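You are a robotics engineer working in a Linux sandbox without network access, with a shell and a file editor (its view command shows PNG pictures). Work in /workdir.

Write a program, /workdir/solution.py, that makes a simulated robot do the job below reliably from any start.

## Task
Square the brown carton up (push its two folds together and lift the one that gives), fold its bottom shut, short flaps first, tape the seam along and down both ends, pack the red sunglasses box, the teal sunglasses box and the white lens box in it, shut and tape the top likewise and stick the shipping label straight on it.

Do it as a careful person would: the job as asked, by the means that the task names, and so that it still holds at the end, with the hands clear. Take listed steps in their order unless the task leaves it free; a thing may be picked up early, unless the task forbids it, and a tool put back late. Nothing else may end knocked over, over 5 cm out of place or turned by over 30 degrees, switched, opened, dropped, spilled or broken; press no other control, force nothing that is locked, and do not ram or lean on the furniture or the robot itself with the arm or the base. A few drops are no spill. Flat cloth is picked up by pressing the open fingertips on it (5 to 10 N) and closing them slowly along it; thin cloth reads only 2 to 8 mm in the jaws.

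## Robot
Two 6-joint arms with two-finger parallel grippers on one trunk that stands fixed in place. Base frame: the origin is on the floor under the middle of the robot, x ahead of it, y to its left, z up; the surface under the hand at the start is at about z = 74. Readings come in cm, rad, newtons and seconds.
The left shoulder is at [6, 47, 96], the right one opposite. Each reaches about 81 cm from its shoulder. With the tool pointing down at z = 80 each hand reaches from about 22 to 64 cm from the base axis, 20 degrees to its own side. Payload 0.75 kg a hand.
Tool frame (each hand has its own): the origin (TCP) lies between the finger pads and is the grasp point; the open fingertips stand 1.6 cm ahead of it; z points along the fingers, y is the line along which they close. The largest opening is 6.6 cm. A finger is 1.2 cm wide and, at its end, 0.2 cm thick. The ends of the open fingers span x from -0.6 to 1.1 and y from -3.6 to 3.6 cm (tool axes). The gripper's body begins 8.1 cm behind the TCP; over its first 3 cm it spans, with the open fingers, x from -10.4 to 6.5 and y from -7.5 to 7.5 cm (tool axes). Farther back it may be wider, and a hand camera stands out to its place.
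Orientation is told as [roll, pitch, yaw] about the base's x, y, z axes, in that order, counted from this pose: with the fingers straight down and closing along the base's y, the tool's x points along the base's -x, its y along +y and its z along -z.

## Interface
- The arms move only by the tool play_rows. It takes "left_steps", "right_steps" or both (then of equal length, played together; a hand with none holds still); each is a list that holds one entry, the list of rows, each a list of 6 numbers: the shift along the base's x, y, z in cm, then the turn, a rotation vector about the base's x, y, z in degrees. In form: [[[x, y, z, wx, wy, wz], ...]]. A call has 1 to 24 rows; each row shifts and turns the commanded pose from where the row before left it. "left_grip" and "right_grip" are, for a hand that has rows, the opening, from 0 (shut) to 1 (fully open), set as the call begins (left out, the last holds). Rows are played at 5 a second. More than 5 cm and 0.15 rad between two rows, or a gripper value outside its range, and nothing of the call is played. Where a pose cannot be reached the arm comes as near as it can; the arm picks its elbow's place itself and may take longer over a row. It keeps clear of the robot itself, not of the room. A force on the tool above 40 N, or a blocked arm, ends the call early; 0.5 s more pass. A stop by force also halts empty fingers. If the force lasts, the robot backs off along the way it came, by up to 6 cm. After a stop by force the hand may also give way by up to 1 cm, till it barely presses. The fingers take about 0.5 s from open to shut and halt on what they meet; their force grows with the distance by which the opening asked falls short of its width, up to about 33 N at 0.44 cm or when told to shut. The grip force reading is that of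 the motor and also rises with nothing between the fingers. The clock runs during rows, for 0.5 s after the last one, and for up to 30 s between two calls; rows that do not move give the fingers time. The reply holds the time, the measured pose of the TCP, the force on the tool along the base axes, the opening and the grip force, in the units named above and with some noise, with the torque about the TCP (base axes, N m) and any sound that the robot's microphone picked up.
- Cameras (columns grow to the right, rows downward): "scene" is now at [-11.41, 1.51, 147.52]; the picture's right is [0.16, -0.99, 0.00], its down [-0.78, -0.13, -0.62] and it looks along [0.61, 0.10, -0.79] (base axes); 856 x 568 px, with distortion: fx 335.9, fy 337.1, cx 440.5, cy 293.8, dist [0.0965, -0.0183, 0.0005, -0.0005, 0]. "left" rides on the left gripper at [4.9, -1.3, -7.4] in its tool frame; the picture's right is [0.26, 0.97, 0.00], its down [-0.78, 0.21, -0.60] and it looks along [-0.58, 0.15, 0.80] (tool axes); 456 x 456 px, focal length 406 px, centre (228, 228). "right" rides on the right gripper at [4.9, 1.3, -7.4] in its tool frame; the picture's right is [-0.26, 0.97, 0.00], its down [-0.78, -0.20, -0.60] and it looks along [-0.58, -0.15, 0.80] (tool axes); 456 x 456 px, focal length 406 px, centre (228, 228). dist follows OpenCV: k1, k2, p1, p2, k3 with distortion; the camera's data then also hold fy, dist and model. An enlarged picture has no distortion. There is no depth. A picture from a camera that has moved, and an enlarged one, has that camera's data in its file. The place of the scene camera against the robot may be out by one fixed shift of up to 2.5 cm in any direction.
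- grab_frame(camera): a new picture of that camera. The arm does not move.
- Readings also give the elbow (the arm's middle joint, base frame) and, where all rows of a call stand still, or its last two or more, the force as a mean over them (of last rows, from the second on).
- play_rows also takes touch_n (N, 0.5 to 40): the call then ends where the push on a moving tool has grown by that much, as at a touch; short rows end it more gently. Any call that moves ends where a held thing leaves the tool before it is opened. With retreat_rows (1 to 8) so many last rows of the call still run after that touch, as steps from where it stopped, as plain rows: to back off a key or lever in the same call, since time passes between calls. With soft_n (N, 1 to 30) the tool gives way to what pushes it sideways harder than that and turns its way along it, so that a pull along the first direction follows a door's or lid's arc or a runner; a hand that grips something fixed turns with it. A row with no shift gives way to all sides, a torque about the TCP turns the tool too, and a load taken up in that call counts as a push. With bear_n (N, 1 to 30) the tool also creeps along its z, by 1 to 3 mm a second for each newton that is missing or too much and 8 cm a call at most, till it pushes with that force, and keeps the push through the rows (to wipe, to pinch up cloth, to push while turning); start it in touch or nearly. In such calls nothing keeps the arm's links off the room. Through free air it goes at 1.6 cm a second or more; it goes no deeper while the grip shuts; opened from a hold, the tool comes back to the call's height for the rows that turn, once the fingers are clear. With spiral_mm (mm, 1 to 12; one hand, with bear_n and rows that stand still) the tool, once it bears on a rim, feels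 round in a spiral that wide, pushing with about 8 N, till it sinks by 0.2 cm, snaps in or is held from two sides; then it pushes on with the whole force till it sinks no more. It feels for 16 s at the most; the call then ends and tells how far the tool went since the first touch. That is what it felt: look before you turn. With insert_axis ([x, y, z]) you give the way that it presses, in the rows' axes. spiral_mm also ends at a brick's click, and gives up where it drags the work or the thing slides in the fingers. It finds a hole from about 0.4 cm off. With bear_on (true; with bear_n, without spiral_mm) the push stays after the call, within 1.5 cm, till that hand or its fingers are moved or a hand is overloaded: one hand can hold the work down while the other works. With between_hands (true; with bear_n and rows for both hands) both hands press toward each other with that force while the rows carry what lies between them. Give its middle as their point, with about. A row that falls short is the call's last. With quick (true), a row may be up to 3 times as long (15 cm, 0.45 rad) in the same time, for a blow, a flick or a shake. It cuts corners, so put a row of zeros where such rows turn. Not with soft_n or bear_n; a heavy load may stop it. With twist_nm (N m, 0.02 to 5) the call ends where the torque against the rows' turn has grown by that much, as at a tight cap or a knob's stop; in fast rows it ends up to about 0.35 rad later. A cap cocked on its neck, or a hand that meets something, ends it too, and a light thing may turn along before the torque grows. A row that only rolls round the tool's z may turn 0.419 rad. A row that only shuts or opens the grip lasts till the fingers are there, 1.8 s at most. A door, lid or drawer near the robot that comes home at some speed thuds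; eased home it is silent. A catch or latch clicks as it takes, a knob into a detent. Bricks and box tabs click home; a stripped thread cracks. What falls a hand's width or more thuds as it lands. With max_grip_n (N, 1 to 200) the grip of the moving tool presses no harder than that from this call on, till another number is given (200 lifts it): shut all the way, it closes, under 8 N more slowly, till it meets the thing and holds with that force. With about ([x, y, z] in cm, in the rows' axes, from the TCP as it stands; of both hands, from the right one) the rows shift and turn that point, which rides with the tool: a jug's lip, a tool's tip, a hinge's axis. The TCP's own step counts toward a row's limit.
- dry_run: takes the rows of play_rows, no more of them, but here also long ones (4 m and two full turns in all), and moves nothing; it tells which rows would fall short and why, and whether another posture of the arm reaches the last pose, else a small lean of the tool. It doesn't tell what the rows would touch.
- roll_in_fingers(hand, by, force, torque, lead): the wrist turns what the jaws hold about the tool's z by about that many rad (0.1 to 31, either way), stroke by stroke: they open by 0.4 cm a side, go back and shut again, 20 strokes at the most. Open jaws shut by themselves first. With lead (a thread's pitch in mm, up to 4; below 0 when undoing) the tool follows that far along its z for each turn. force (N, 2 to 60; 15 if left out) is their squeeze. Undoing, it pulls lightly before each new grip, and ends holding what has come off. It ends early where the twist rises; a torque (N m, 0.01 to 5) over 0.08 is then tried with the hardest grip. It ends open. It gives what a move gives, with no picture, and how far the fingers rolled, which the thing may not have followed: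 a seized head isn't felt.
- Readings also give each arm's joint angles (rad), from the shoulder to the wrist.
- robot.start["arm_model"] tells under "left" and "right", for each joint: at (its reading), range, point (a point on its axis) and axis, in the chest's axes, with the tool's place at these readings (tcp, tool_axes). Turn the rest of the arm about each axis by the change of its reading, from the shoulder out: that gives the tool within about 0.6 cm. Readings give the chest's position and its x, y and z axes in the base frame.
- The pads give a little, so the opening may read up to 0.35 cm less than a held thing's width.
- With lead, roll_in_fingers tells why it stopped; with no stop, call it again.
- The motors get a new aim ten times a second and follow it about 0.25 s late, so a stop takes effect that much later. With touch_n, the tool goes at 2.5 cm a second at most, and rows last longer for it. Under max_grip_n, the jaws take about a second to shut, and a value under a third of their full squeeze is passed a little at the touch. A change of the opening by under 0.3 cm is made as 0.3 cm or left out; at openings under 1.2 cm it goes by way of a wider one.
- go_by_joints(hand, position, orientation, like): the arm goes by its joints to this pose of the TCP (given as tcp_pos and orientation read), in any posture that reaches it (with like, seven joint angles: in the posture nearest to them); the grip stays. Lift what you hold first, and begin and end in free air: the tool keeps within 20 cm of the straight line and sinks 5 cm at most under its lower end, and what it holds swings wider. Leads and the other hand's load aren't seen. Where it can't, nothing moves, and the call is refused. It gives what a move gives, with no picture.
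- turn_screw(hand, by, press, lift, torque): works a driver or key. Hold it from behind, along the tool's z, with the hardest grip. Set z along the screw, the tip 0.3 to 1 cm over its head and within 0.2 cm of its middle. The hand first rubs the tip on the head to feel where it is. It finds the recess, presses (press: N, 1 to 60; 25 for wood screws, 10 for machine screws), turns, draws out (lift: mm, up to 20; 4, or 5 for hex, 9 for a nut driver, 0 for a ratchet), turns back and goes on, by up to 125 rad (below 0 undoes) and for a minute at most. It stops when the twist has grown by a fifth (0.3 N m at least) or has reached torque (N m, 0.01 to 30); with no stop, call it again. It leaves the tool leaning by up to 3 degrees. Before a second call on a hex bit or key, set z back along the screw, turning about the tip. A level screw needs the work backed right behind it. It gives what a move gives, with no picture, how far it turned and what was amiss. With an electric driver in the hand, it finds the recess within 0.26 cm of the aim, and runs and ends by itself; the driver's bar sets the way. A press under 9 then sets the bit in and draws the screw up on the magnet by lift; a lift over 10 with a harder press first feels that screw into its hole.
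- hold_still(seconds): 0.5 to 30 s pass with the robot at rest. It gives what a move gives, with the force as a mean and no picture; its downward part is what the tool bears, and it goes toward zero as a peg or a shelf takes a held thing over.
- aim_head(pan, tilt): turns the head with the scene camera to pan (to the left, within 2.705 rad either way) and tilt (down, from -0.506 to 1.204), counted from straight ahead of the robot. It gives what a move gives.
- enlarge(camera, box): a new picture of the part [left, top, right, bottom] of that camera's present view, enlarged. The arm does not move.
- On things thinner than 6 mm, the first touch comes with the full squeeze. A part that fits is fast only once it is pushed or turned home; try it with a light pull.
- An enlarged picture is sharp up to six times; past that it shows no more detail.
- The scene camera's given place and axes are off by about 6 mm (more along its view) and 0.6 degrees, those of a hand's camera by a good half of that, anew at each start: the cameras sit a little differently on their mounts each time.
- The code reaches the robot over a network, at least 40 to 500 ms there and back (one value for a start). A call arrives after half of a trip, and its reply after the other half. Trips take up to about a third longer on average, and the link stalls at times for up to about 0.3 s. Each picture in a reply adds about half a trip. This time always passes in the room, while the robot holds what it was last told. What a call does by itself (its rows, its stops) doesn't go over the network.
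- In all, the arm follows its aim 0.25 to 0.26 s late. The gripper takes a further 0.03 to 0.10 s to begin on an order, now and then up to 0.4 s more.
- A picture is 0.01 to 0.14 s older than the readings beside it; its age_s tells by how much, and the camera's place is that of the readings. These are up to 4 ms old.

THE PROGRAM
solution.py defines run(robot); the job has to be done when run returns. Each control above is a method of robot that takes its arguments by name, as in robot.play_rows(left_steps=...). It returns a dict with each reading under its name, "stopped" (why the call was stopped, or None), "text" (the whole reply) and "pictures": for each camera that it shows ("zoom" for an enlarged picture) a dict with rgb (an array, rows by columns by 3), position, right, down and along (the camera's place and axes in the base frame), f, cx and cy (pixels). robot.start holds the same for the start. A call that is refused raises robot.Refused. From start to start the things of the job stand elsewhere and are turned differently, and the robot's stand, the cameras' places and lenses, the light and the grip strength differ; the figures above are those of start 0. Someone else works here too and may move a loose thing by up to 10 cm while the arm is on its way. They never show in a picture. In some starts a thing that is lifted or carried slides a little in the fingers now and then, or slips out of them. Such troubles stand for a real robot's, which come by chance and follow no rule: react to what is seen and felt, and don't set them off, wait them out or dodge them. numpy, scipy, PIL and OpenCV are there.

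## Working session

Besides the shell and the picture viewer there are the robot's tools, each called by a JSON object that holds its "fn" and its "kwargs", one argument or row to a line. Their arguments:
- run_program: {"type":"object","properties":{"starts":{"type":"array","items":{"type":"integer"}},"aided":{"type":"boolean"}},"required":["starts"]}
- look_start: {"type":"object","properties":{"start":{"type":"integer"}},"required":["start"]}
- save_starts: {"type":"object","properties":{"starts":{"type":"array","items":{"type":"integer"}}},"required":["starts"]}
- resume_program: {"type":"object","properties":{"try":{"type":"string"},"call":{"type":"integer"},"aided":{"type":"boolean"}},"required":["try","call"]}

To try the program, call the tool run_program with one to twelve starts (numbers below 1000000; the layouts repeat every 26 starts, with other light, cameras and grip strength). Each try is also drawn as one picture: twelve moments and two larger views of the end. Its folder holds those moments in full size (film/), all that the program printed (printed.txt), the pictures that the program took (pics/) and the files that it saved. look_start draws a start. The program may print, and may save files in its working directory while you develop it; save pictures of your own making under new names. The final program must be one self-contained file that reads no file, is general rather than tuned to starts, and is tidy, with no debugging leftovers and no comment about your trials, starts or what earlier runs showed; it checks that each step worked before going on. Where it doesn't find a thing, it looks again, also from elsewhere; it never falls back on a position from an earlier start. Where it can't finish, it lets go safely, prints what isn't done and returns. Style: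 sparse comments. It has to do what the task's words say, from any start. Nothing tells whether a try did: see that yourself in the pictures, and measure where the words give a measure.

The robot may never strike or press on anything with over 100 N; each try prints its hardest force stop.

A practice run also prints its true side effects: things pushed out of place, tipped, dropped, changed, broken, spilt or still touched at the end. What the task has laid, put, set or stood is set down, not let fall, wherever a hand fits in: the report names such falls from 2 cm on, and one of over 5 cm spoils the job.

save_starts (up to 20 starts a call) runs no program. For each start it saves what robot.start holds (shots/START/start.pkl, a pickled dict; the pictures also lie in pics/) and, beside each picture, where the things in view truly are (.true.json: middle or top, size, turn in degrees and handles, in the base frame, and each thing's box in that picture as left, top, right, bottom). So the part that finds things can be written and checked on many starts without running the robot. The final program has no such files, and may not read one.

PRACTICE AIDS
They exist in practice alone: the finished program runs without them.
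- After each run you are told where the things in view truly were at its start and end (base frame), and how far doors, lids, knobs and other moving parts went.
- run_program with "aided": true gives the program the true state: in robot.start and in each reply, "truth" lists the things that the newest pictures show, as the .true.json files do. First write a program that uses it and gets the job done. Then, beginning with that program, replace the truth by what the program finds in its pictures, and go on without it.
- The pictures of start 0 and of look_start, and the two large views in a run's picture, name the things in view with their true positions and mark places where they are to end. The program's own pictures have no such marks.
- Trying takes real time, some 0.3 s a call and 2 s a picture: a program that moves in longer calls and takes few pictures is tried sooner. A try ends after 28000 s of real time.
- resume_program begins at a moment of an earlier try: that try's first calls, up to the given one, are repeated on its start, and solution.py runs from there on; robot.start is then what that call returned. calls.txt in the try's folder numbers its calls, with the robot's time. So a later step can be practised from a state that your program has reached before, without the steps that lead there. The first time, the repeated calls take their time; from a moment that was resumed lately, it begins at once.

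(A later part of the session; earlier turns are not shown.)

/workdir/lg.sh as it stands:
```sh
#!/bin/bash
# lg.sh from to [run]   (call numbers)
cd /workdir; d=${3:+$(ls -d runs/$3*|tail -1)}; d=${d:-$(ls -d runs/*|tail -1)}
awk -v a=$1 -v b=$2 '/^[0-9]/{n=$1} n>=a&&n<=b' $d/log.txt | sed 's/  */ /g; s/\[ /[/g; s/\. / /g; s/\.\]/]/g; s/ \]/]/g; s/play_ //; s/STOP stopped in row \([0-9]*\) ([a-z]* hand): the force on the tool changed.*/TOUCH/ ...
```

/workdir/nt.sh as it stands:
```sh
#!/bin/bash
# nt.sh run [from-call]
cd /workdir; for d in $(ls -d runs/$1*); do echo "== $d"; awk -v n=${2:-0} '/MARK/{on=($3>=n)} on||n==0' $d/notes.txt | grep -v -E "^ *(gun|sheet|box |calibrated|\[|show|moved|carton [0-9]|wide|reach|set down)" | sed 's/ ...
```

```bash
cd /workdir && W=150 ./nt.sh 102_start3 400 | head -100; sed -n '/^class Stroke/,$p' src/20_things.py; grep -n "^GUN" src/20_things.py
```

```text
== runs/102_start3
@404 LOOK 409 z88 [35.4 -12.5 -39.7 89.7 84.8 86.2 46.8 35.2] | truth [30.2, -19.1, 87.6] -39.0 {ft0, fb42, rb86}
 pair 2.0 [(30, 40, 0), (30, -20, 0)]
@417 LOOK 420 z88 [35.7 -12.1 -40 89 85.3 40.8 50.2 53.5] | truth [30.4, -18.8, 87.6] -39.0 {lw90, lt-1, lb88, ft0, fb53, bw90, bt2, bb53, rb88, rt1}
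@420 LOOK 423 z88 [35.6 -12.2 -40.7 90.7 81.7 41.6 54.5 52.5] | truth [30.4, -18.8, 87.6] -39.0 {ft0, fb53, rb88}
 tape [0 0 0 0 0 0 0 0 0 0 0 0 0 0 0 0]
 plan right 1.3 
 gap gun 2.18
 plan left 2.0 
 plan left 2.0 
 TROUBLE 446 stopped in row 11 (right hand): the held thing left the tool; the commanded pose is now the measured one
@455 LOOK 458 z88 [36.2 -11.9 -42.6 90.7 90 90 90 90] | truth [30.8, -18.3, 87.6] -41.0 {ft1, fb53, rb88, rw90}
 tape [0 0 0 0 0 0 0 0 0 0 0 0 0 0 0 0]
@459 LOOK 462 z88 [36.3 -11.8 -42.5 90.2 84.6 86.9 52.2 55.1] | truth [30.8, -18.3, 87.6] -41.0 {ft1, fb53, rb88}
 tape [0 0 0 0 0 0 0 0 0 0 0 0 0 0 0 0]
 plan right 2.0 
 gap gun 2.21
 plan left 2.0 
 plan left 2.0 
 held [-0.23 -0.47 -0.29 -1.93] 0.7277230559156868
 held [-0.34 0.19 2.71 19.67] 0.6326645994324546
 held [-0.35 -0.58 -0.48 -0.29] 0.6859180815862144
 held [-0.22 -0.8 0.64 -0.77] 0.6058323638871557
 held [-0.13 -0.66 -0.18 -1.24] 0.6410167521923228
 press 0.84 0.13 21.9
 held [0.14 -0.83 -0.31 0.03] 0.5643980083132709
 WALL 508 aim [-9.25 -0.74 -2.71 114] free [-11.37 0.04 -5.56] true [-11.37 0.04 -5.56] rise 113 axis [-0 1 0.05]
 held [-0.69 -0.61 0.35 1.05] 0.6418794534968156
 held [-0.29 -0.63 -0.32 -0.09] 0.7105067461238607
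 held [-0.29 -0.62 -0.47 0.74] 0.6676790471341345
 held [-0.15 -0.72 -0.2 0.47] 0.6474141530895735
 held [1.25 -1.07 1.26 4.61] 0.42869052095143517
 held [-0.13 -0.83 4.76 16.41] 0.3775796548492781
 TROUBLE 529 the roller has left the top
@544 LOOK 548 z88 [39.2 0.9 -67.1 90.2 90 90 90 90] | truth [31.4, -2.4, 87.6] -67.0 {}
 tape [0 0 0 0 0 0 0 0 0 0 0 0 0 0 0 0]
@549 LOOK 552 z88 [39.3 0.9 -67.9 90.5 90.6 88.9 47.2 42] | truth [31.4, -2.4, 87.6] -67.0 {}
 tape [0 0 0 0 0 0 0 0 0 0 0 0 0 0 0 0]
 pair 1.89 [(-45, 0, 1), (-15, 0, 1)]
@574 LOOK 578 z88 [38.8 -14.2 -53.9 89.7 85.9 92.2 54.3 42] | truth [32.1, -19.2, 87.6] -54.0 {lw90, lb88, ft0, fb53, bw90, bt1, bb43, rb87, rw90, rt1}
 tape [0 0 0 0 0 0 0 0 0 0 0 0 0 0 0 0]
 pair 2.0 [(-15, 0, 1), (-15, 0, 1)]
@598 LOOK 602 z88 [35.9 -14.6 -33.7 88.1 80.9 89.4 52.8 43.1] | truth [31.1, -21.6, 87.6] -33.0 {lb89, ft1, fb53, bw92, bt1, bb43, rb89, rw88, rt1}
 tape [0 0 0 0 0 0 0 0 0 0 0 0 0 0 0 0]
 plan right 2.0 
 gap gun 2.18
 plan left 2.0 
 plan left 2.0 
 held [-2.45 -0.41 2.74 -0.02] 0.5877054915021496
 held [-0.88 -0.39 1.95 1.94] 0.5296040122550028
 press 0.86 0.06 21.7
 held [-0.53 -0.59 1.84 -0.86] 0.5194307197707037
 WALL 642 aim [-10.07 -1.05 -4.92 114] free [-11.11 -0.07 -7.96] true [-11.11 -0.07 -7.96] rise 115 axis [-0.01 1 0.04]
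 held [-2.36 -0.06 2.06 4.4] 0.5007958350483908
 held [-2.74 -0.21 3.1 5.06] 0.47467372422969484
 held [-2.71 -0.07 2.23 4.62] 0.49839842389291633
 held [-2.56 -0.12 1.42 6.08] 0.5114877747661425
 held [-1.3 -0.74 1.56 -0.32] 0.5702096502607926
 held [-0.76 -0.33 -0.76 -1.98] 0.6982097564103191
 held [-0.94 -0.05 -0.86 1.48] 0.52270312241091
 held [-1.72 0.22 -1.57 2.63] 0.5415817626985189
 held [-1.78 -0.03 -0.82 3.1] 0.5218393605989435
 held [-0.88 -0.31 -2.87 -1.29] 0.6011711383129886
 held [-0.84 -0.8 -2.78 -0.5] 0.5109976574823868
 held [-0.92 -0.89 -1.32 10.8] 0.3926581555115978
 held [-0.31 -0.78 -5 -1.1] 0.5495084793712003
 held [-0.76 -0.42 -6.03 -1.02] 0.6029352703794237
 held [-1.12 0.22 -8.42 -0.18] 0.539594874876012
 held [-0.92 0.11 -8.19 -0.38] 0.5198441156411046
 held [-1.2 -0.02 -8.24 -0.66] 0.6135895208921469
 held [-1.27 -0.01 -8 -1.13] 0.6613728250268116
 held [-0.97 -0.13 -8.08 -0.47] 0.677634392125422
 held [-1.06 -0.19 -7.66 -0.66] 0.647922884987498
 held [-1.02 -0.19 -7.7 -0.65] 0.6656673373247991
 press 0.34 0.03 21.7
 held [-1 -0.19 -8.63 -2.34] 0.59597098648685
 WALL 711 aim [11 -0.59 -0.58 30] free [11.45 -0.02 -3.11] true [11.87 0.24 -3.52] rise 32 axis [0.02 1 0.03]
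@733 LOOK 737 z88 [37.8 -14.4 -31.9 88.1 90 90 90 90] | truth [33.9, -21.8, 87.6] -30.0 {lb88, ft0, fb53, bb45, rb88, rw90, rt1}
 tape [0 0 0 0 0 0 0 0 0 0 0 0 0 1 0 0]
@738 LOOK 741 z88 [38 -14.4 -31.5 90.1 85 86 52.4 46] | truth [33.9, -21.8, 87.6] -30.0 {lb88, ft0, fb53, rb88, rw90}
 tape [0 0 0 0 0 0 0 0 0 0 0 0 0 1 0 0]
 pair 2.0 [(0, 0, 1), (-45, 0, 1)]
@759 LOOK 762 z88 [37 -15.4 -38.5 88 85.1 89.2 52.2 45] | truth [31.7, -22.0, 87.6] -37.0 {lb89, ft2, fb51, bw92, bt0, bb45, rb89, rw88, rt1}
 tape [0 0 0 0 0 0 0 0 0 0 0 0 0 1 0 0]
 plan right 2.0 
 gap gun 2.18
 plan left 2.0 
 plan left 1.88 
 held [-0.89 -0.55 0.78 -1.78] 0.7069805382325751
 held [0.4 -0.84 2.81 5.38] 0.34163929086264533
 press 0.86 0.11 22.0
 held [-0.59 -0.64 -0.05 -2.43] 0.5191118150850819
 WALL 803 aim [-9.29 -1.06 -4.29 114] free [-10.91 -0.06 -7.53] true [-10.91 -0.06 -7.53] rise 114 axis [-0 1 0.04]
 held [-0.83 -0.63 1.97 9.67] 0.42494652413906664
 held [-0.57 -0.56 1.08 10.46] 0.43173074911946424
 held [1.18 -1.16 1.53 1.53] 0.4880957179711393
 held [-0.13 -0.65 1.9 6.97] 0.44818274371033556
 TROUBLE 822 the roller has left the top
@838 LOOK 842 z88 [41 -4.3 -63.5 88 90 90 90 90] | truth [33.5, -8.0, 87.6] -63.0 {}
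 tape [0 0 0 0 0 0 0 0 0 0 0 0 0 0 0 0]
class Stroke:
    """Leads the gun's roller along a seam by sight: x runs along the seam from its middle, y across it and z up.

    The rise is the gun's angle to the table. On the top it stands right over its roller; at the ends it gives in the jaws like a spring."""
    END = Carton.LONG + Carton.BOARD + ROLLER_RADIUS
    FAR, TOP, NEAR, DOWN = 100, 80, 30, -5.8

    def __init__(self, eye, carton):
        self.eye, self.rig = eye, eye.rig
        self.hold, self.aim = GUN_HOLD, vec(-self.END - 3, 0, 5, self.FAR)
        self.lay_on(carton)

    def lay_on(self, carton):
        way = carton.a * np.sign(carton.a @ heading(SEAM))
        self.origin, self.axes = carton.top, np.column_stack([way, np.cross(EZ, way), EZ])

    def place(self, x, y, z):
        return self.origin + self.axes @ (x, y, z)

    def pose(self, x, y, z, rise, pry=0.0):
        middle, axes = gun_in_hand([*self.hold[:3], pry])
        R = self.axes @ np.array([[-cos(rise), -sin(rise), 0], [0, 0, 1], [-sin(rise), cos(rise), 0]]) @ axes.T
        return self.place(x, y, z) - R @ (middle + axes @ ROLLER), R

    def path(self):
        e = self.END
        return [self.pose(*self.aim), self.pose(-e, 0, self.DOWN, self.FAR), *(self.pose(x, 0, 1, self.TOP) for x in (-e, -3, 4, e)),
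                *(self.pose(e + 1, 0, z, self.NEAR) for z in (1, self.DOWN))]

    def steepest(self):
        """The greatest rise that the arm reaches at the far end; there the roller meets the wall near the end of its tape."""
        places = (-self.END - 2, 0, self.DOWN + 2), (1 - self.END, 0, 3)
        return next((r for r in range(114, self.FAR, -2) if all(postures("right", *self.pose(*p, r))[1] > 0.6 for p in places)), self.FAR)

    @property
    def at(self):
        (p, R), (middle, axes) = self.rig.pose("right"), gun_in_hand(self.hold)
        return (p + R @ (middle + axes @ ROLLER) - self.origin) @ self.axes

    def look(self):
        before = self.at
        self.hold = self.eye.gun_held(self.hold)
        self.aim[:3] += self.at - before

    def follow(self, carton):
        before = self.at
        self.lay_on(carton)
        self.aim[0] += self.at[0] - before[0]

    def step(self, dx, dz, rise=None):
        """Shifts the roller and steers it back onto the seam."""
        x, y, z, last = self.aim
        self.aim = vec(x + dx, np.clip(y - np.clip(0.6 * self.at[1], -0.6, 0.6), -2, 2), z + dz, rise or last)
        pose = self.pose(*self.aim, self.hold[3])
        if postures("right", *pose)[1] < -1:
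            raise NoWay("the seam runs out of reach")
        self.rig.move({"right": pose}, speed=3.5, turning=12)
        if rise:
            self.look()

    def go(self, x, z, rise=None):
        for gain in (1, 0.8, 0.7, 0.7):
            self.step(gain * (x - self.at[0]), gain * (z - self.at[2]), rise)
            if norm((self.at - (x, 0, z)) / (1, 1, 1.4)) < 0.6:
                return

    def along(self, x):
        """Rolls on the top with a part of the arm's weight."""
        self.step(np.clip(x - self.at[0], -1, 4), self.at[2] + 0.5 - self.aim[2], self.TOP)
        if self.at[2] < -1.5:
            raise Trouble("the roller has left the top")

    def wall(self, way, more, *heights):
        """Leans on the end wall that lies this way until the jaws begin to give, and some more; then rolls to each height, or until it tops the wall."""
        rig, free = self.rig, self.rig.gap("right")
        for _ in range(14):
            if rig.gap("right") < free + 0.09 and abs(self.at[0]) > self.END - 1.8:
                self.step(0.5 * way, 0)
        if more:
            self.step(more * way, 0)
        x = self.at[0]
        note("press", round(more, 2), round(rig.gap("right") - free, 2), rig.state["right_gripper_force"])
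        self.eye.show("wall", self)
        for z in heights:
            up = np.sign(z - self.at[2])
            for _ in range(12):
                if up * (z - self.at[2]) > 0.2 and (self.at[2] < 1.2 or rig.gap("right") > free + 0.03):
                    self.step(0.5 * (x - self.at[0]), up * np.clip(0.7 * abs(z - self.at[2]), 0.6, 1.5))


LABEL, LABEL_HEIGHT, FEEDER = (11.4, 7.6, 0), TABLE + 7.5, (14.4, 12, 7.6)
114:GUN, GUN_HANDLE = (30.7, 12.5, 5.8), (12.2, 2.3, 3.2)
115:GUN_PARTS = [((-9.2, -1.7, 0), (12.4, 2.4, 3.4)), ((3.8, 1.0, 0), (10.6, 10.6, 5.8)), ((10, -3.6, 0), (10.8, 5.4, 5.8))]
116:GUN_BALLS = np.array([(x, -1.7, 0, 1.8) for x in (-14, -10)] + [(3.8 + 2.6 * cos(t), 1 + 2.6 * sin(t), 0, 3.2) for t in range(0, 360, 60)]
121:GUN_GRIP, GUN_TAKEN, GUN_HELD = vec(-4.2, -1.7, -0.5), leaning(0, 37, 180), leaning(0, 49, 180)
122:GUN_HOLD = vec(-0.8, -0.3, -2, 0)
138:GUN_SKIN, GUN_RESTS = gun_skin(), ((0, 0), (-90, 20.6), (90, 6.9), (180, 0))
```

```bash
cd /workdir && sed -i 's|d=${3:+$(ls -d runs/$3\*\|tail -1)}|d=${3:+$(ls -d runs/$3 2>/dev/null \|\| ls -d runs/$3*\|tail -1)}|' lg.sh && sed -i 's|for d in $(ls -d runs/$1\*)|for d in $(ls -d runs/$1 2>/dev/null \|\| ls -d runs/$1*)|' nt.sh && W=170 ./lg.sh 376 390 102_start1; echo; W=170 ./lg.sh 450 458 102_start1; echo;  W=110 ./lg.sh 474 530 102_start3 | grep -v enlar; cat tmp/pp.py
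```

```text
376 L d[0 -0.4 1] tip[36 -1.1 98] F[-2 4 -1] g5.0 
377 {left_grip: 0.0, max_grip_n: 200} L d[0 0 0] tip[36 -1.2 98] F[-1 2 1] g0.3 
378 L d[0 0 0] tip[36 -1.2 98] F[-2 2 1] g0.3 
379 R d[1.1 1.7 -14] tip[38.5 -11.6 90] F[0 -0 3] g6.6 
380 R d[0.2 0.2 -0.1] tip[38.5 -11.6 89.6] F[-1 -3 3] g6.6 
381 L d[-2.7 -3 -2.7] tip[34.1 -3.8 97.2] F[0 3 9] g0.3 
382 R d[-1.3 -1.9 14.1] tip[37.2 -13.1 101.7] F[0 -0 -2] g6.6 
383 R d[-9.9 -38.7 2.7] tip[27.3 -52.2 106.1] F[2 -1 3] g6.6 
384 L d[-1.4 -1.7 -2.9] tip[32.7 -5.4 94.7] F[-0 1 9] g0.3 
385 hold_ {seconds: 10} L d[0 0 0] tip[32.7 -5.4 94.7] F[0 1 9] g0.3 R d[0 0 0] tip[27.2 -52.2 106] F[1 -0 -1] g6.6 
386 L d[1.4 1.7 3.3] tip[33.7 -4.3 96.7] F[0 -4 9] g0.3 
387 {left_grip: 0.38} L d[0 -0 -0] tip[33.8 -4.3 96.9] F[0 -0 -0] g2.5 
 TEXT left hand out of reach, approached as far as the arm can: row 1 (row 1: the arm cant take that pose from this posture; short by 0.0 cm and 0.052 rad)[array([79., 31
388 {left_grip: 0.68} L d[0 -0 -0] tip[33.8 -4.2 96.9] F[-0 2 0] g4.5 
389 {right_grip: 1.0} R d[0 -0 -0] tip[27.2 -52.2 106] F[1 -1 -0] g6.6 
390 L d[-2.2 0.5 1.1] tip[31.8 -3.5 95.3] F[2 -4 -2] g4.5 

450 R d[0 0.2 0.1] tip[41.6 -15.7 89.7] F[1 -2 3] g6.6 
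451 L d[-1.2 -1 -2.2] tip[36.6 -8.5 97.5] F[1 3 6] g0.4 
452 R d[-1.2 -1.9 13.9] tip[40.4 -17.4 101.7] F[-1 -0 -3] g6.6 
453 R d[-12.8 -34.5 2.7] tip[27.4 -52.3 106] F[2 -1 2] g6.6 
454 L d[-1.3 -1.7 -2.9] tip[35.6 -10 94.8] F[1 4 8] g0.3 
455 hold_ {seconds: 10} L d[0 0 0] tip[35.5 -10.1 94.8] F[1 3 8] g0.3 R d[0 0 0] tip[27.3 -52.3 105.9] F[1 -1 0] g6.6 
456 L d[1.3 1.7 3.3] tip[36.4 -8.9 97] F[2 -4 8] g0.4 
457 {left_grip: 0.38} L d[0 -0 -0] tip[36.4 -8.9 97.1] F[-1 0 -1] g2.5 
 TEXT left hand out of reach, approached as far as the arm can: row 1 (row 1: the arm cant take that pose from this posture; short by 0.0 cm and 0.07 rad)[array([77., 38.
458 {left_grip: 0.68} L d[0 -0 -0] tip[36.4 -8.9 97.1] F[1 0 -0] g4.5 

474 {right_grip: 0.0, max_grip_n: 200} R d[0 -0 0] tip[37.7 -63.8 74.6] F[-2 1 1] g2.2 
475 R d[0.2 -0.2 15] tip[37.6 -63.8 88] F[1 -1 -7] g2.2 
476 {left_grip: 1.0} L d[0 0 -0] tip[26.2 50.8 109.6] F[2 1 2] g6.5 
477 L d[16.5 -31.1 0.2] tip[43 20 109.8] F[-2 3 -1] g6.5 
478 L d[-11.8 -25.8 -5.1] tip[31.5 -6.5 104.8] F[-2 5 -1] g6.5 
479 L d[0.1 0.1 -6] tip[31.5 -6.6 98.2] F[0 -3 1] g6.5 
480 {left_grip: 0.61} L d[0 0 -2.5] tip[31.5 -6.7 96.4] F[-1 -2 4] g4.0 
481 {left_grip: 0.45} L d[0.1 0 -2.7] tip[31.6 -6.8 94.6] F[-2 -1 7] g2.9 
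483 R d[7.2 8.1 9.1] tip[45 -56.1 97] F[0 -0 -7] g2.2 
484 R d[1.5 10.7 10.9] tip[47.1 -45.5 107.8] F[0 -1 -6] g2.2 
485 R d[-1.4 5 4.9] tip[45.9 -40.4 112.9] F[1 0 -5] g2.2 
486 R d[9.9 14.3 0.2] tip[55.2 -25.9 113.7] F[-5 -2 -6] g2.2 
488 R d[0 0.9 -5.8] tip[55.4 -24.9 107.8] F[3 0 -3] g2.2 
489 R d[2.6 -2.5 -6.5] tip[57.3 -27.3 101.6] F[-5 -1 -5] g2.2 
491 R d[1.4 -0.9 -0.9] tip[58.9 -28.6 100.6] F[-1 -3 -5] g2.2 
493 R d[-2.1 2.5 2.4] tip[57.3 -25.6 101.1] F[5 1 -4] g2.2 
495 R d[0.8 -0.8 -0] tip[57.6 -26.2 102.7] F[-4 0 -5] g2.2 
497 R d[-0.8 0.1 0.1] tip[57.3 -26.4 101.1] F[6 1 -3] g2.2 
498 R d[-0.3 0.4 0] tip[57 -26 101.2] F[5 1 -4] g2.2 
499 R d[-0.3 0.4 0] tip[56.6 -25.6 101.3] F[6 1 -4] g2.2 
500 R d[-0.4 0.4 0] tip[56.3 -25.4 101.2] F[6 2 -4] g2.2 
501 R d[-0.4 0.4 0] tip[55.9 -25 101.3] F[6 1 -4] g2.2 
502 R d[-0.4 0.3 0] tip[55.8 -25 101.4] F[7 -1 -3] g2.2 
503 R d[-0.4 0.4 0] tip[55.6 -24.9 101.6] F[8 -2 -4] g2.2 
504 R d[-0.4 0.3 0] tip[55.3 -24.6 101.6] F[8 -2 -3] g2.2 
505 R d[-0.4 0.3 0] tip[55 -24.3 101.7] F[8 -3 -4] g2.3 
506 R d[-0.4 0.3 0] tip[54.6 -23.9 101.7] F[8 -3 -2] g2.3 
507 R d[-0.6 0.6 0] tip[54.3 -23.8 101.8] F[10 -3 -3] g2.3 
509 R d[0 0 1.5] tip[54.1 -23.6 102.6] F[4 -4 -7] g2.4 
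510 R d[0.2 0 1.5] tip[54.2 -23.5 104] F[5 -3 -7] g2.4 
511 R d[0.1 -0 1.5] tip[54.3 -23.4 105.8] F[3 -3 -6] g2.4 
512 R d[0 -0.1 0.9] tip[54.3 -23.4 106.8] F[4 -4 -6] g2.4 
513 R d[0 -0.1 0.6] tip[54.3 -23.4 107.6] F[2 -4 -6] g2.4 
514 R d[0 -0.1 0.7] tip[54.3 -23.4 108.5] F[2 -3 -6] g2.4 
515 R d[0.1 -0.1 0.8] tip[54.1 -23.2 109.6] F[-2 0 -8] g2.3 
516 R d[0.2 -0.3 0.6] tip[54.2 -23.4 110.7] F[-1 1 -8] g2.3 
518 R d[-8.3 7.3 2.8] tip[47.1 -16.4 112.5] F[6 1 -3] g2.2 
520 R d[-0.1 0 1] tip[47 -16.5 113.7] F[3 -3 -7] g2.2 
522 R d[-0.5 0.4 -2.2] tip[46.3 -15.9 112.1] F[5 0 1] g2.2 
524 R d[0.5 -0.6 -1.6] tip[46.7 -16.7 111.2] F[4 -1 -1] g2.2 
526 R d[0.2 0 -1] tip[46.6 -16.6 110.3] F[3 -1 -3] g2.2 
528 R d[-2.1 1.9 -0.9] tip[45.1 -15.2 108.9] F[6 -1 -2] g2.3 
530 {left_grip: 0.76} L d[0 -0 0] tip[31.4 -6.7 94] F[-1 1 2] g5.0 
"""pp.py cols width run:call ... (crop factor in env C)"""
import sys,glob,os,re,cv2,numpy as np
cols,W=int(sys.argv[1]),int(sys.argv[2]); C=float(os.environ.get('C',1)); ims=[]
for a in sys.argv[3:]:
    run,call=a.split(':'); run=run if '_' in run else run[:3]+'_start'+run[4:]
    d=sorted(glob.glob('/workdir/runs/%s'%run))[-1]
    hand=call[0] in 'lr' and {'l':'left','r':'right'}[call[0]]; call=int(call.lstrip('lr'))
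    z=sorted(glob.glob(d+'/pics/*%s.png'%(hand or 'zoom')),key=lambda f:int(os.path.basename(f).split('_')[0]))
    calls=[int(l.split()[0]) for l in open(d+'/log.txt') if re.match(r"\d+ grab_ \{'camera': '%s"%hand if hand else r'\d+ enlar',l)]
    m=dict(zip(calls[::-1],z[::-1])); c=min((c for c in m if c>=call),default=max(m)); im=cv2.imread(m[c]); h,w=im.shape[:2]
    im=im[int(h*(1-C)/2):int(h*(1+C)/2),int(w*(1-C)/2):int(w*(1+C)/2)]; H=W*2//3; s=min(W/im.shape[1],H/im.shape[0]); im=cv2.resize(im,None,fx=s,fy=s,interpolation=cv2.INTER_AREA)
    o=np.zeros((H,W,3),np.uint8); o[:im.shape[0],:im.shape[1]]=im[:H,:W]; cv2.putText(o,'%s:%d'%(run[2:3]+run[9:],c),(3,14),0,0.5,(0,255,255)); ims.append(o)
ims+=[0*ims[0]]*(-len(ims)%cols); cv2.imwrite('/workdir/tmp/m.png',np.vstack([np.hstack(ims[i:i+cols]) for i in range(0,len(ims),cols)]))
```

```bash
cd /workdir && python3 tmp/pp.py 4 400 102.3:482 102.3:496 102.3:508 102.3:517 102.3:523 102.3:529 102.3:642 102.3:803 && grep -A1 "^387 " runs/102_start1/log.txt | tail -1 | cut -c150-400;  grep -A1 "^457 " runs/102_start1/log.txt | tail -1 | cut -c150-400; sed -n 1,135p src/10_core.py
```

```text
.052 rad)[array([  79.,   31.,    0.,   82.,  -72.,   60., -128.]), array([-12., -26.,   0., 112.,  -1.,  94., -13.])]
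.07 rad)[array([  77.,   38.,    0.,   73.,  -79.,   56., -126.]), array([-13., -26.,   0., 112.,  -1.,  94., -13.])]
"""Squares up a carton, shuts and tapes it, packs it and labels it. Lengths are in cm, angles in degrees."""
from contextlib import suppress
from itertools import product

import cv2
import numpy as np
from scipy import ndimage
from scipy.optimize import least_squares, minimize
from scipy.spatial.transform import Rotation

TABLE, TABLE_DEPTH = 74.0, 70.0
EX, EY, EZ = np.eye(3)
DOWN = np.diag([-1.0, 1.0, -1.0])
SIDES = ("left", "right")
OPEN = 6.6


class Trouble(Exception):
    """A step did not work."""


class NoWay(Trouble):
    """An arm can't get there."""


class Slipped(Trouble):
    """What a hand held has left it."""


class NoPlan(NoWay):
    """A move was not begun."""


class Short(NoWay):
    """A move ended at the limit of the arm's reach."""


def mishap(why):
    return (Slipped if "left the tool" in why else Trouble if "force" in why else NoWay)(why)


def first_of(action, choices):
    """Does an action with the first of the choices for which there is a plan."""
    for choice in choices[:-1]:
        with suppress(NoPlan):
            return action(*choice)
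    return action(*choices[-1])


# ---------------------------------------------------------------- geometry

def vec(*v):
    return np.array(v, float)


def norm(v):
    return float(np.linalg.norm(v))


def unit(v):
    return np.asarray(v, float) / (norm(v) + 1e-12)


def sin(deg):
    return np.sin(np.radians(deg))


def cos(deg):
    return np.cos(np.radians(deg))


def spin(w):
    return cv2.Rodrigues(np.radians(np.asarray(w, float)))[0]


def turn(axis, deg):
    return spin(unit(axis) * deg)


def rotvec(R):
    return np.degrees(Rotation.from_matrix(R).as_rotvec())


def wrap(a, period=360.0):
    return (a + period / 2) % period - period / 2


def heading(deg):
    return vec(cos(deg), sin(deg), 0)


def azimuth(v):
    return float(np.degrees(np.arctan2(v[1], v[0])))


def level(p, z):
    return vec(p[0], p[1], z)


def tool(z, y):
    """Tool axes with the fingers along z, closing as nearly as possible along y."""
    z = unit(z)
    y = unit(y - z * np.dot(y, z))
    return np.column_stack([np.cross(y, z), y, z])


def leaning(yaw, lean, roll=0.0):
    """Fingers down, leaning toward the heading yaw; without roll the hand camera is below."""
    return turn(EZ, yaw) @ turn(EY, -lean) @ DOWN @ turn(EZ, roll)


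def tip(p, R):
    """The pose that puts the fingertips at p."""
    return p - 1.6 * R[:, 2], R


def shifted(pose, d):
    return pose[0] + d, pose[1]


def backed(pose, d):
    return shifted(pose, -d * pose[1][:, 2])


def between(path, cm=3.0, deg=6.0):
    yield path[0]
    for (p, R), (q, S) in zip(path, path[1:]):
        w = rotvec(S @ R.T)
        n = int(max(norm(q - p) / cm, norm(w) / deg)) + 1
        for t in np.arange(1, n + 1) / n:
            yield p + t * (q - p), spin(t * w) @ R


# ---------------------------------------------------------------- the arms
```

View /workdir/tmp/m.png

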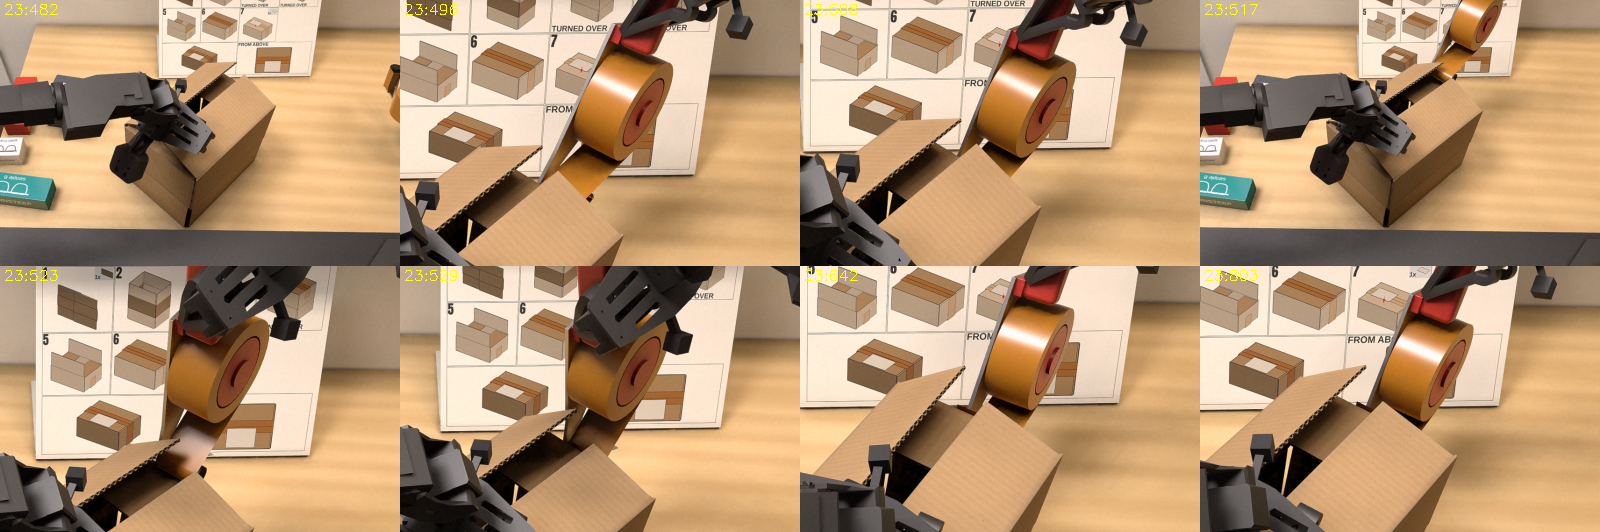

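```bash
cd /workdir && sed -n 135,254p src/10_core.py
```

```text
SHOULDER = {"left": vec(6, 47, 96), "right": vec(6, -47, 96)}
UPPER, FORE, HAND, CRANK = 30.594, 30.0, 20.0, 11.31
LIMITS = np.array([[-175, 175], [-104, 70], [16, 178], [-175, 175], [-105, 126], [-175, 175]], float)
SENSE = {"left": vec(-1, 1, 1, -1, 1, -1), "right": np.ones(6)}
FLANGE = np.array([[0, 0, -1.0], [0, 1, 0], [1, 0, 0]])


def elbow(side, q):
    return SHOULDER[side] + UPPER * (heading(q[0]) * sin(q[1] + CRANK) + EZ * cos(q[1] + CRANK))


def forearm(q):
    return turn(EZ, q[0]) @ turn(EY, q[1] + q[2] - 90)


def reached(side, q):
    F = forearm(q)
    R = F @ turn(EX, q[3]) @ turn(EY, q[4]) @ turn(EX, q[5]) @ FLANGE.T
    return elbow(side, q) + FORE * F[:, 0] + HAND * R[:, 2], R


def postures(side, p, R):
    """The two elbow-up sets of joint angles of a pose, and the reach that is left."""
    w = p - HAND * R[:, 2] - SHOULDER[side]
    d = norm(w)
    bend = np.degrees(np.arccos(np.clip((d * d - UPPER ** 2 - FORE ** 2) / (2 * UPPER * FORE), -1, 1)))
    upper = np.degrees(np.arctan2(np.hypot(w[0], w[1]), w[2]) - np.arctan2(FORE * sin(bend), UPPER + FORE * cos(bend)))
    arm = [azimuth(w), upper - CRANK, bend + CRANK]
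    M = forearm(arm).T @ R @ FLANGE
    a, b, c = np.degrees([np.arctan2(M[1, 0], -M[2, 0]), np.arccos(np.clip(M[0, 0], -1, 1)), np.arctan2(M[0, 1], M[0, 2])])
    return [vec(*arm, a, b, c), vec(*arm, wrap(a + 180), -b, wrap(c + 180))], UPPER + FORE - d


def within(side, p, R):
    """The pose itself, or the nearest that the arm reaches."""
    w = p - HAND * R[:, 2] - SHOULDER[side]
    return p - unit(w) * max(0.0, norm(w) - UPPER - FORE + 0.5), R


def margin(side, path, q):
    """The least room that the joints keep along a path begun in the posture q, and the last posture."""
    least = 90.0
    for p, R in between(path):
        both, spare = postures(side, p, R)
        both = [q + wrap(c - q) for c in both]
        step = [np.abs(c - q)[3:].sum() for c in both]
        q = both[int(np.argmin(step))]
        least = min(least, (q - LIMITS[:, 0]).min(), (LIMITS[:, 1] - q).min(), 10 * (spare - 0.4), 110 - min(step), abs(q[4]))
    return least, q


def roomiest(side, path):
    """The most room that a path can be followed with, and the posture to begin it in."""
    return max(((margin(side, path, q)[0], q) for q in postures(side, *path[0])[0]), key=lambda m: m[0])


def arm_balls(side, p, R, gap=0.0, tips=False):
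    """Hand and forearm as balls (x, y, z, radius); the last two centimetres of the fingers only with tips."""
    finger = [(0.3, 0.7)] * tips + [(3.2, 0.9), (5.3, 1.4), (7.6, 1.8)]
    hand = [(-0.1 * d, k * (gap / 2 + 0.8 * r), 1.6 - d, r) for k in (-1, 1) for d, r in finger]
    hand += [(x, y, -9.8, 1.8) for x in (-0.7, 0.7) for y in (-5.7, -2.9, 0, 2.9, 5.7)]
    hand += [(x, y, -10.2, 2.0) for x in (-8.4, -5.4) for y in (-0.6, 0.6)]
    hand += [(4.9, -1.3 if side == "left" else 1.3, -8.0, 1.7), (0, 0, -13.5, 3.4), (0, 0, -17, 3.4), (0, 0, -20.5, 3.6)]
    balls = np.array(hand)
    balls[:, :3] = p + balls[:, :3] @ R.T
    fore = np.linspace(p - HAND * R[:, 2], elbow(side, postures(side, p, R)[0][0]), 6)[1:]
    return np.vstack([balls, np.c_[fore, np.full(5, 3.4)]])


def block(centre, axes, size):
    return np.asarray(centre, float), np.asarray(axes, float), np.asarray(size, float) / 2


STAND = [block((-12, 0, 42), np.eye(3), (60, 200, 84))] + [block(p - 6 * EZ, np.eye(3), (13, 13, 16)) for p in SHOULDER.values()]


def distance(points, box):
    centre, axes, half = box
    d = np.abs((points - centre) @ axes) - half
    return np.linalg.norm(np.maximum(d, 0), axis=-1) + np.minimum(d.max(-1), 0)


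def clearance(balls, blocks, other=None):
    least = (balls[:, 2] - balls[:, 3] + np.where(balls[:, 3] < 1.5, 0.8, -0.5)).min() - TABLE
    for box in blocks:
        least = min(least, (distance(balls[:, :3], box) - balls[:, 3]).min())
    if other is not None:
        apart = np.linalg.norm(balls[:, None, :3] - other[:, :3], axis=2) - balls[:, None, 3] - other[:, 3]
        least = min(least, apart.min() - 2.0)
    return least


def merit(side, path, blocks, gap=0.0, others=None, floor=-9.0):
    """How well a path suits an arm, up to 2: the lesser of its clearance and a tenth of its joints' room."""
    least = min(2.0, *(postures(side, p, R)[1] - 0.4 for p, R in path))
    for i, (p, R) in enumerate(path):
        if least < floor:
            return least
        other = None if others is None else others[min(i, len(others) - 1)]
        least = min(least, clearance(arm_balls(side, p, R, gap), blocks, other))
    return least if least < floor else min(least, roomiest(side, path)[0] / 10)


def choose(side, options, blocks, gap=0.0, others=None):
    """Of the options (cost, path, anything), the one whose merit exceeds its cost most; its merit comes first."""
    best, score = None, -np.inf
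    for option in sorted(options, key=lambda o: o[0]):
        if 2.0 - option[0] <= score:
            break
        m = merit(side, option[1], blocks, gap, others, score + option[0])
        if m - option[0] - 3 * (m < 0) > score:
            best, score = (m, *option[1:]), m - option[0] - 3 * (m < 0)
    return best


class Rig:
    """Moves the arms. Readings and orders are in the motors' terms; all else is corrected for the joints' offsets."""

    def __init__(self, robot):
```

```bash
cd /workdir && W=130 ./lg.sh 470 490 102_start1 | grep -v enlar; W=130 ./lg.sh 492 515 102_start1 | grep -v enlar | tail -12; python3 tmp/pp.py 4 400 102.1:469 102.1:475 102.1:486 102.1:491 102.1:509 102.1:516 102.10:262 102.10:268; cat src/40_eye.py | sed -n 1,175p
```

```text
470 {left_grip: 1.0} L d[0 0 -0] tip[26.9 52.2 105.8] F[2 1 3] g6.6 
471 L d[0.9 -57.8 -10.3] tip[28.7 -6 95.7] F[-1 3 -0] g6.6 
472 R d[24.1 22.1 -11.3] tip[50.7 -29.1 95.5] F[1 -0 0] g6.6 
474 L d[2.2 -2 -4] tip[30.5 -8.1 91.6] F[-1 3 1] g6.6 R d[-2.2 2 -4] tip[48.3 -27.2 90.4] F[5 -1 2] g6.6 
475 L d[0.3 -0.5 0.9] tip[30.7 -8.8 92.4] F[-2 4 -0] g6.6 
476 R d[0.2 0.2 1.5] tip[48.2 -27 90.9] F[0 -0 -2] g6.6 
477 L d[1.1 -1 -0] tip[31.9 -9.9 92.3] F[-1 4 0] g6.6 R d[-1.1 1 -0] tip[47.4 -25.9 91.3] F[5 1 -2] g6.6 
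478 L d[0.4 -0.3 -0] tip[32.2 -10.2 92.3] F[-1 5 0] g6.6 R d[-0.4 0.3 -0] tip[47 -25.5 91.4] F[5 -0 -2] g6.6 
479 L d[0.4 -0.3 -0] tip[32.6 -10.6 92.4] F[-2 3 -0] g6.6 R d[-0.4 0.3 -0] tip[46.7 -25.3 91.4] F[4 1 -1] g6.6 
480 L d[0.4 -0.3 -0] tip[32.6 -11 92.3] F[-5 9 1] g6.6 R d[-0.4 0.3 0] tip[46.7 -25.3 91.4] F[9 -3 -0] g6.6 
481 L d[0.4 -0.3 -0] tip[32.7 -11.4 92.3] F[-9 14 3] g6.6 R d[-0.4 0.3 0] tip[46.7 -25.5 91.4] F[13 -6 -0] g6.6 
482 L d[0 -0 2.5] tip[32.6 -11.3 92.7] F[-5 8 -3] g6.6 R d[0 0 2.5] tip[46.5 -25.6 93.4] F[5 -5 -2] g6.6 
483 L d[-2 1.2 0] tip[30.9 -10.2 92] F[-5 -1 -2] g6.6 R d[-1 2.2 -0] tip[45.6 -23.4 94.2] F[4 -5 -2] g6.6 
484 L d[-0 0 -2.5] tip[31 -10.3 91.9] F[-5 2 4] g6.6 R d[-0 -0 -2.5] tip[45.9 -23.3 93.4] F[11 -8 5] g6.6 
485 L d[-3.5 2.8 0] tip[28.3 -7.3 90.7] F[1 -4 -1] g6.6 R d[3.5 -2.8 0] tip[48.2 -24.9 92.7] F[-5 -2 -0] g6.6 
487 L d[0 -0 7] tip[28.2 -7.2 97.2] F[0 -0 -3] g6.6 R d[0 0 7] tip[48.6 -25 97.7] F[-1 0 -2] g6.6 
MARK shut
488 L d[-0.5 58.8 6.4] tip[27.2 52.2 105.8] F[3 1 2] g6.6 
489 R d[-21.9 -26.2 6.8] tip[27.4 -52.2 106.2] F[2 -1 2] g6.6 
503 L d[0.2 -0.5 -0] tip[37.1 0.3 91.6] F[-8 15 4] g6.6 R d[-0.2 0.5 0] tip[45.1 -18.1 91.4] F[6 -9 3] g6.6 
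504 L d[0.2 -0.5 -0] tip[37.5 0.1 91.7] F[-11 23 6] g6.6 R d[-0.2 0.5 0] tip[45.4 -18.2 91.4] F[8 -15 7] g6.6 
505 L d[0 0 2.5] tip[37.1 -0.3 92] F[-8 12 -1] g6.6 R d[0 0 2.5] tip[45.2 -18.6 91.8] F[7 -12 -6] g6.6 
506 L d[-6.4 -11.2 0.1] tip[29.7 -11.5 93.5] F[-12 16 0] g6.6 R d[1 -5 -0.1] tip[45.7 -23.4 93.8] F[9 -12 -1] g6.6 
507 L d[-0 -0 -2.5] tip[29.7 -11.6 91.7] F[-9 6 4] g6.6 R d[-0 -0 -2.5] tip[45.9 -23.4 91.9] F[11 -9 1] g6.6 
508 L d[-3.4 2.9 0] tip[27.9 -8.4 90.1] F[1 -7 1] g6.6 R d[3.5 -2.9 0] tip[47.8 -24.5 91.7] F[-5 -0 -0] g6.6 
510 L d[0 0 7] tip[27.8 -8.5 96.2] F[0 -0 -1] g6.6 R d[0 0 7] tip[48 -24.5 96.6] F[-1 0 -1] g6.6 
MARK shut
511 L d[0 0 2.5] tip[27.8 -8.6 98.7] F[1 -0 -2] g6.6 
512 L d[0.4 60.6 5.1] tip[27.1 52.1 106] F[2 1 1] g6.6 
513 L d[-0 -0 0] tip[27 52.1 105.9] F[3 0 0] g6.6 
514 R d[-21.6 -26.8 7.7] tip[27.3 -52.2 106.1] F[3 -2 2] g6.6 


def blobs(mask, least):
    """The pixels (column, row) of each patch, the largest first."""
    count, labels, stats, _ = cv2.connectedComponentsWithStats(mask.astype(np.uint8))
    order = sorted(range(1, count), key=lambda i: -stats[i, 4])
    return [np.argwhere(labels == i)[:, ::-1] for i in order[:6] if stats[i, 4] >= least]


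def opened(mask, pixels):
    return cv2.morphologyEx(mask.astype(np.uint8), cv2.MORPH_OPEN, np.ones((int(pixels) | 1,) * 2, np.uint8)) > 0


def filled(pixels):
    """The middle of a patch's hull."""
    m = cv2.moments(cv2.convexHull(pixels.astype(np.int32)))
    return vec(m["m10"], m["m01"]) / max(m["m00"], 1)


class Eye:
    def __init__(self, rig):
        self.rig, self.correction, self.frame = rig, np.zeros(6), None
        self.sightings, self.touches = [], {}

    # ------------------------------------------------------------ pictures

    def scene(self):
        self.frame = self.rig.robot.grab_frame(camera="scene")["pictures"]["scene"]
        return View(self.frame, self.correction)

    def zoom(self, p, radius, scale=0.5):
        whole = View(self.frame, self.correction)
        half = np.minimum(radius * whole.pixels_per_cm(p) * vec(1.4, 1), whole.size / 2)
        middle = np.clip(whole.project(p), half, whole.size - half)
        box = [int(c) for c in np.r_[middle - half, middle + half]]
        return View(self.rig.robot.enlarge(camera="scene", box=box)["pictures"]["zoom"], self.correction, scale)

    def closer(self, view, p, radius):
        return self.zoom(p, radius) if view.whole else view

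    def hand(self, side, scale=0.7):
        picture = self.rig.robot.grab_frame(camera=side)["pictures"][side]
        (p, R), (q, S) = self.rig.reading(side), self.rig.pose(side)
        at = vec(*picture["position"])
        return View(picture, np.r_[q + S @ R.T @ (at - p) - at, rotvec(S @ R.T)], scale)

    def arms(self, view):
        balls = np.vstack([self.rig.balls(side, tips=True) for side in SIDES])
        if view.origin[0] > 0:
            return ndimage.binary_dilation(view.colour("black") > 0.7, iterations=3)
        near = ndimage.binary_dilation(view.cover(balls + [0, 0, 0, 1.5]) & (view.colour("black") > 0.5), iterations=3)
        return view.cover(balls - [0, 0, 0, 1]) | near

    # ------------------------------------------------------------ the scene camera's place

    def fingertips(self, side):
        """Notes where the foremost corner of the shut fingertips is seen, if it stands out."""
        rig = self.rig
        p, R = rig.tip(side), rig.pose(side)[1]
        view = self.zoom(p - R[:, 2], 7)
        cm, at = view.pixels_per_cm(p), view.project(p)
        way = unit(at - view.project(p - R[:, 2]))
        corner = vec(0.55 * np.sign((view.project(p + R[:, 0]) - at) @ way), 0, 1.6)
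        for patch in blobs(opened(view.colour("black") > 0.5, 3), 4 * cm * cm):
            patch = patch[(np.abs((patch - at) @ (way[1], -way[0])) < 3.5 * cm) & ((patch - at) @ way > -5 * cm)]
            if len(patch) > cm * cm:
                along, across = patch @ way, patch @ (way[1], -way[0])
                end = patch[along > along.max() - 0.15 * cm].mean(0) + 0.14 * cm * way
                widths = [np.ptp(across[along > along.max() - d * cm]) / cm for d in (0.5, 1.5)]
                if widths[0] < 1.2 and 0.9 < widths[1] < 2.6 and norm(end - at) < 4.5 * cm:
                    self.sightings.append((side, rig.angles(side, rig.reading(side)), corner, end, view))
                    return

    def calibrate(self, *touching):
        """Finds the joints' offsets and the scene camera's true place from the sightings, and from fingertips on the table."""
        self.touches.update({side: self.rig.angles(side, self.rig.reading(side)) for side in touching})

        def misses(x):
            found, offsets = [x / np.r_[[1.5] * 3, [0.4] * 3, [1.3] * 12]], dict(zip(SIDES, (x[6:12], x[12:])))
            for side, q, corner, pixel, view in self.sightings:
                p, R = reached(side, q + offsets[side])
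                seen = view.project((p + R @ corner - view.origin - x[:3]) @ spin(x[3:6]) + view.origin)
                found.append((seen - pixel) / view.pixels_per_cm(p) / 0.15)
            for side, q in self.touches.items():
                p, R = reached(side, q + offsets[side])
                found.append([(p[2] + 1.6 * R[2, 2] - 0.55 * abs(R[2, 0]) - TABLE) / 0.2])
            return np.concatenate(found)

        x = least_squares(misses, np.zeros(18), loss="soft_l1", f_scale=1.5).x
        self.correction, self.rig.offsets = x[:6], dict(zip(SIDES, (x[6:12], x[12:])))
        note("calibrated", x, len(self.sightings), np.median(np.abs(0.15 * misses(x)[18:])).round(2), 0.2 * misses(x)[-2:])

    # ------------------------------------------------------------ the table and what lies on it

    def table(self):
        """The table's near and left edge; the stand may hide the near one, so that is reckoned from the far one."""
        view = self.scene()
        xs, ys = np.arange(32, 106, 0.25), np.arange(-92, 58, 0.25)
        rows, columns, _ = view.index(np.stack(np.meshgrid(xs, ys, [TABLE], indexing="ij"), -1)[:, :, 0])
        log = np.log(blur(view.rgb, 0.7)[rows, columns] + 4)
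        yellow = log[..., 1] - log[..., 2]

        def end(lines, places, least):
            step = np.median(np.clip(lines[:, :-4] - lines[:, 4:], -0.1, 0.1), axis=0) * (places[2:-2] > least)
            return places[2 + int(np.argmax(ndimage.gaussian_filter1d(step, 2)))]

        self.edge = end((yellow + 0.3 * log[..., 1])[xs < 84], ys, 22)
        self.near = end(yellow.T[(ys > self.edge - 26) & (ys < self.edge - 2)], xs, 80) - TABLE_DEPTH
        return self.near, self.edge

    def spots(self, view, likeness, z, size, avoid=(), within=None):
        """The places over the table, at this height, where a patch of about this size stands out most."""
        xs, ys = np.arange(self.near - 8, self.near + 48, 0.5), np.arange(self.edge - 124, self.edge + 4, 0.5)
        places = np.stack(np.meshgrid(xs, ys, [z], indexing="ij"), -1)[:, :, 0]
        seen = view.at(likeness, places).astype(np.float32)
        for box in avoid:
            seen *= distance(places, box) > 0
        if within:
            seen *= distance(places, within) < 0
        peaks = blur(seen, 0.7 * size) - 0.7 * blur(seen, 2.2 * size)
        tops = np.argwhere((peaks == ndimage.maximum_filter(peaks, int(2 * size))) & (peaks > max(0.08, 0.4 * peaks.max())))
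        return [places[i, j] for i, j in sorted(tops, key=lambda t: -peaks[tuple(t)])[:8]]

    def sheet(self, view, p, yaw):
        view = self.closer(view, p, 11)
        match = Match(view, p, "white", 0.25, self.arms(view) & (view.origin[0] < 0))
        q, score, share = match.search(lambda q: box_panels(q, LABEL, p[2]), (p[0], p[1], yaw), (1.5, 1.5, 25), 1200)
        label = Item(q, q[2], LABEL)
        label.centre[2] = p[2]
        note("sheet", q, score, share)
        return label if share > 0.55 and score > 20 else None

    def label_on_feeder(self, view):
        dark, front = blur(view.colour("black"), 1), np.array([(-3.5, y, -z) for y in (-2, 0, 2) for z in (4, 5, 6)])
        spots = [p for p in self.spots(view, view.colour("white"), LABEL_HEIGHT, 8) if view.at(dark, p + front).mean() > 0.25]
        return next(filter(None, (self.sheet(view, p, 0) for p in spots)), None)

    def label_on(self, K):
        view = self.scene()
        spots = self.spots(view, view.colour("white"), K.top[2], 8, within=block(K.top, K.axes, (26, 19, 2)))
        return self.sheet(view, spots[0], K.yaw) if spots else None

    @staticmethod
    def hub_error(view, gun):
        """How far the red hub of a gun that lies on its side is seen from where it should be."""
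        hub = gun.at(*GUN_PARTS[1][0])
        least, errors = 8 * view.pixels_per_cm(hub) ** 2, []
        red = blobs(opened(view.colour("red") > 0.5, 3), least)
        for ring in blobs(view.colour("orange") > 0.5, least) if not gun.roll else ():
            hull = cv2.convexHull(ring.astype(np.int32))
            errors += [level(view.on_plane(filled(p), TABLE + GUN[2]) - hub, 0) for p in red if cv2.pointPolygonTest(hull, tuple(filled(p)), False) > 0]
        return min(errors, key=norm, default=np.zeros(3))

    def behind(self, view, K):
        """What the arms and the standing carton hide."""
        mask = self.arms(view).astype(np.uint8)
        for m, u, v in self.shape(K)(self.row(K)[None])[0][0] if K.corner > 14 else ():
            cv2.fillConvexPoly(mask, view.project(np.array([m + u + v, m + u - v, m - u - v, m - u + v])).astype(np.int32), 1)
        return mask > 0

    @staticmethod
    def fit_gun(match, p, rest):
        gun = resting_gun(p, 0, *rest)

        def shape(q):
            turns = Rotation.from_euler("z", q[:, 2:], degrees=True).as_matrix()
            return np.c_[q[:, :2], np.full(len(q), gun.centre[2])] - 3.8 * turns[:, :, 0], turns @ gun.axes

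        q, score, share = match.search(shape, (p[0], p[1], 0), (2, 2, 110), 1200)
        return score, share, resting_gun(shape(q[None])[0][0], wrap(q[2]), *rest)

    def gun(self, view, K):
        """The tape gun, however it lies."""
        for p in self.spots(view, view.colour("orange") * ~self.behind(view, K), TABLE + 4, 7)[:4]:
            close = self.closer(view, p, 22)
```

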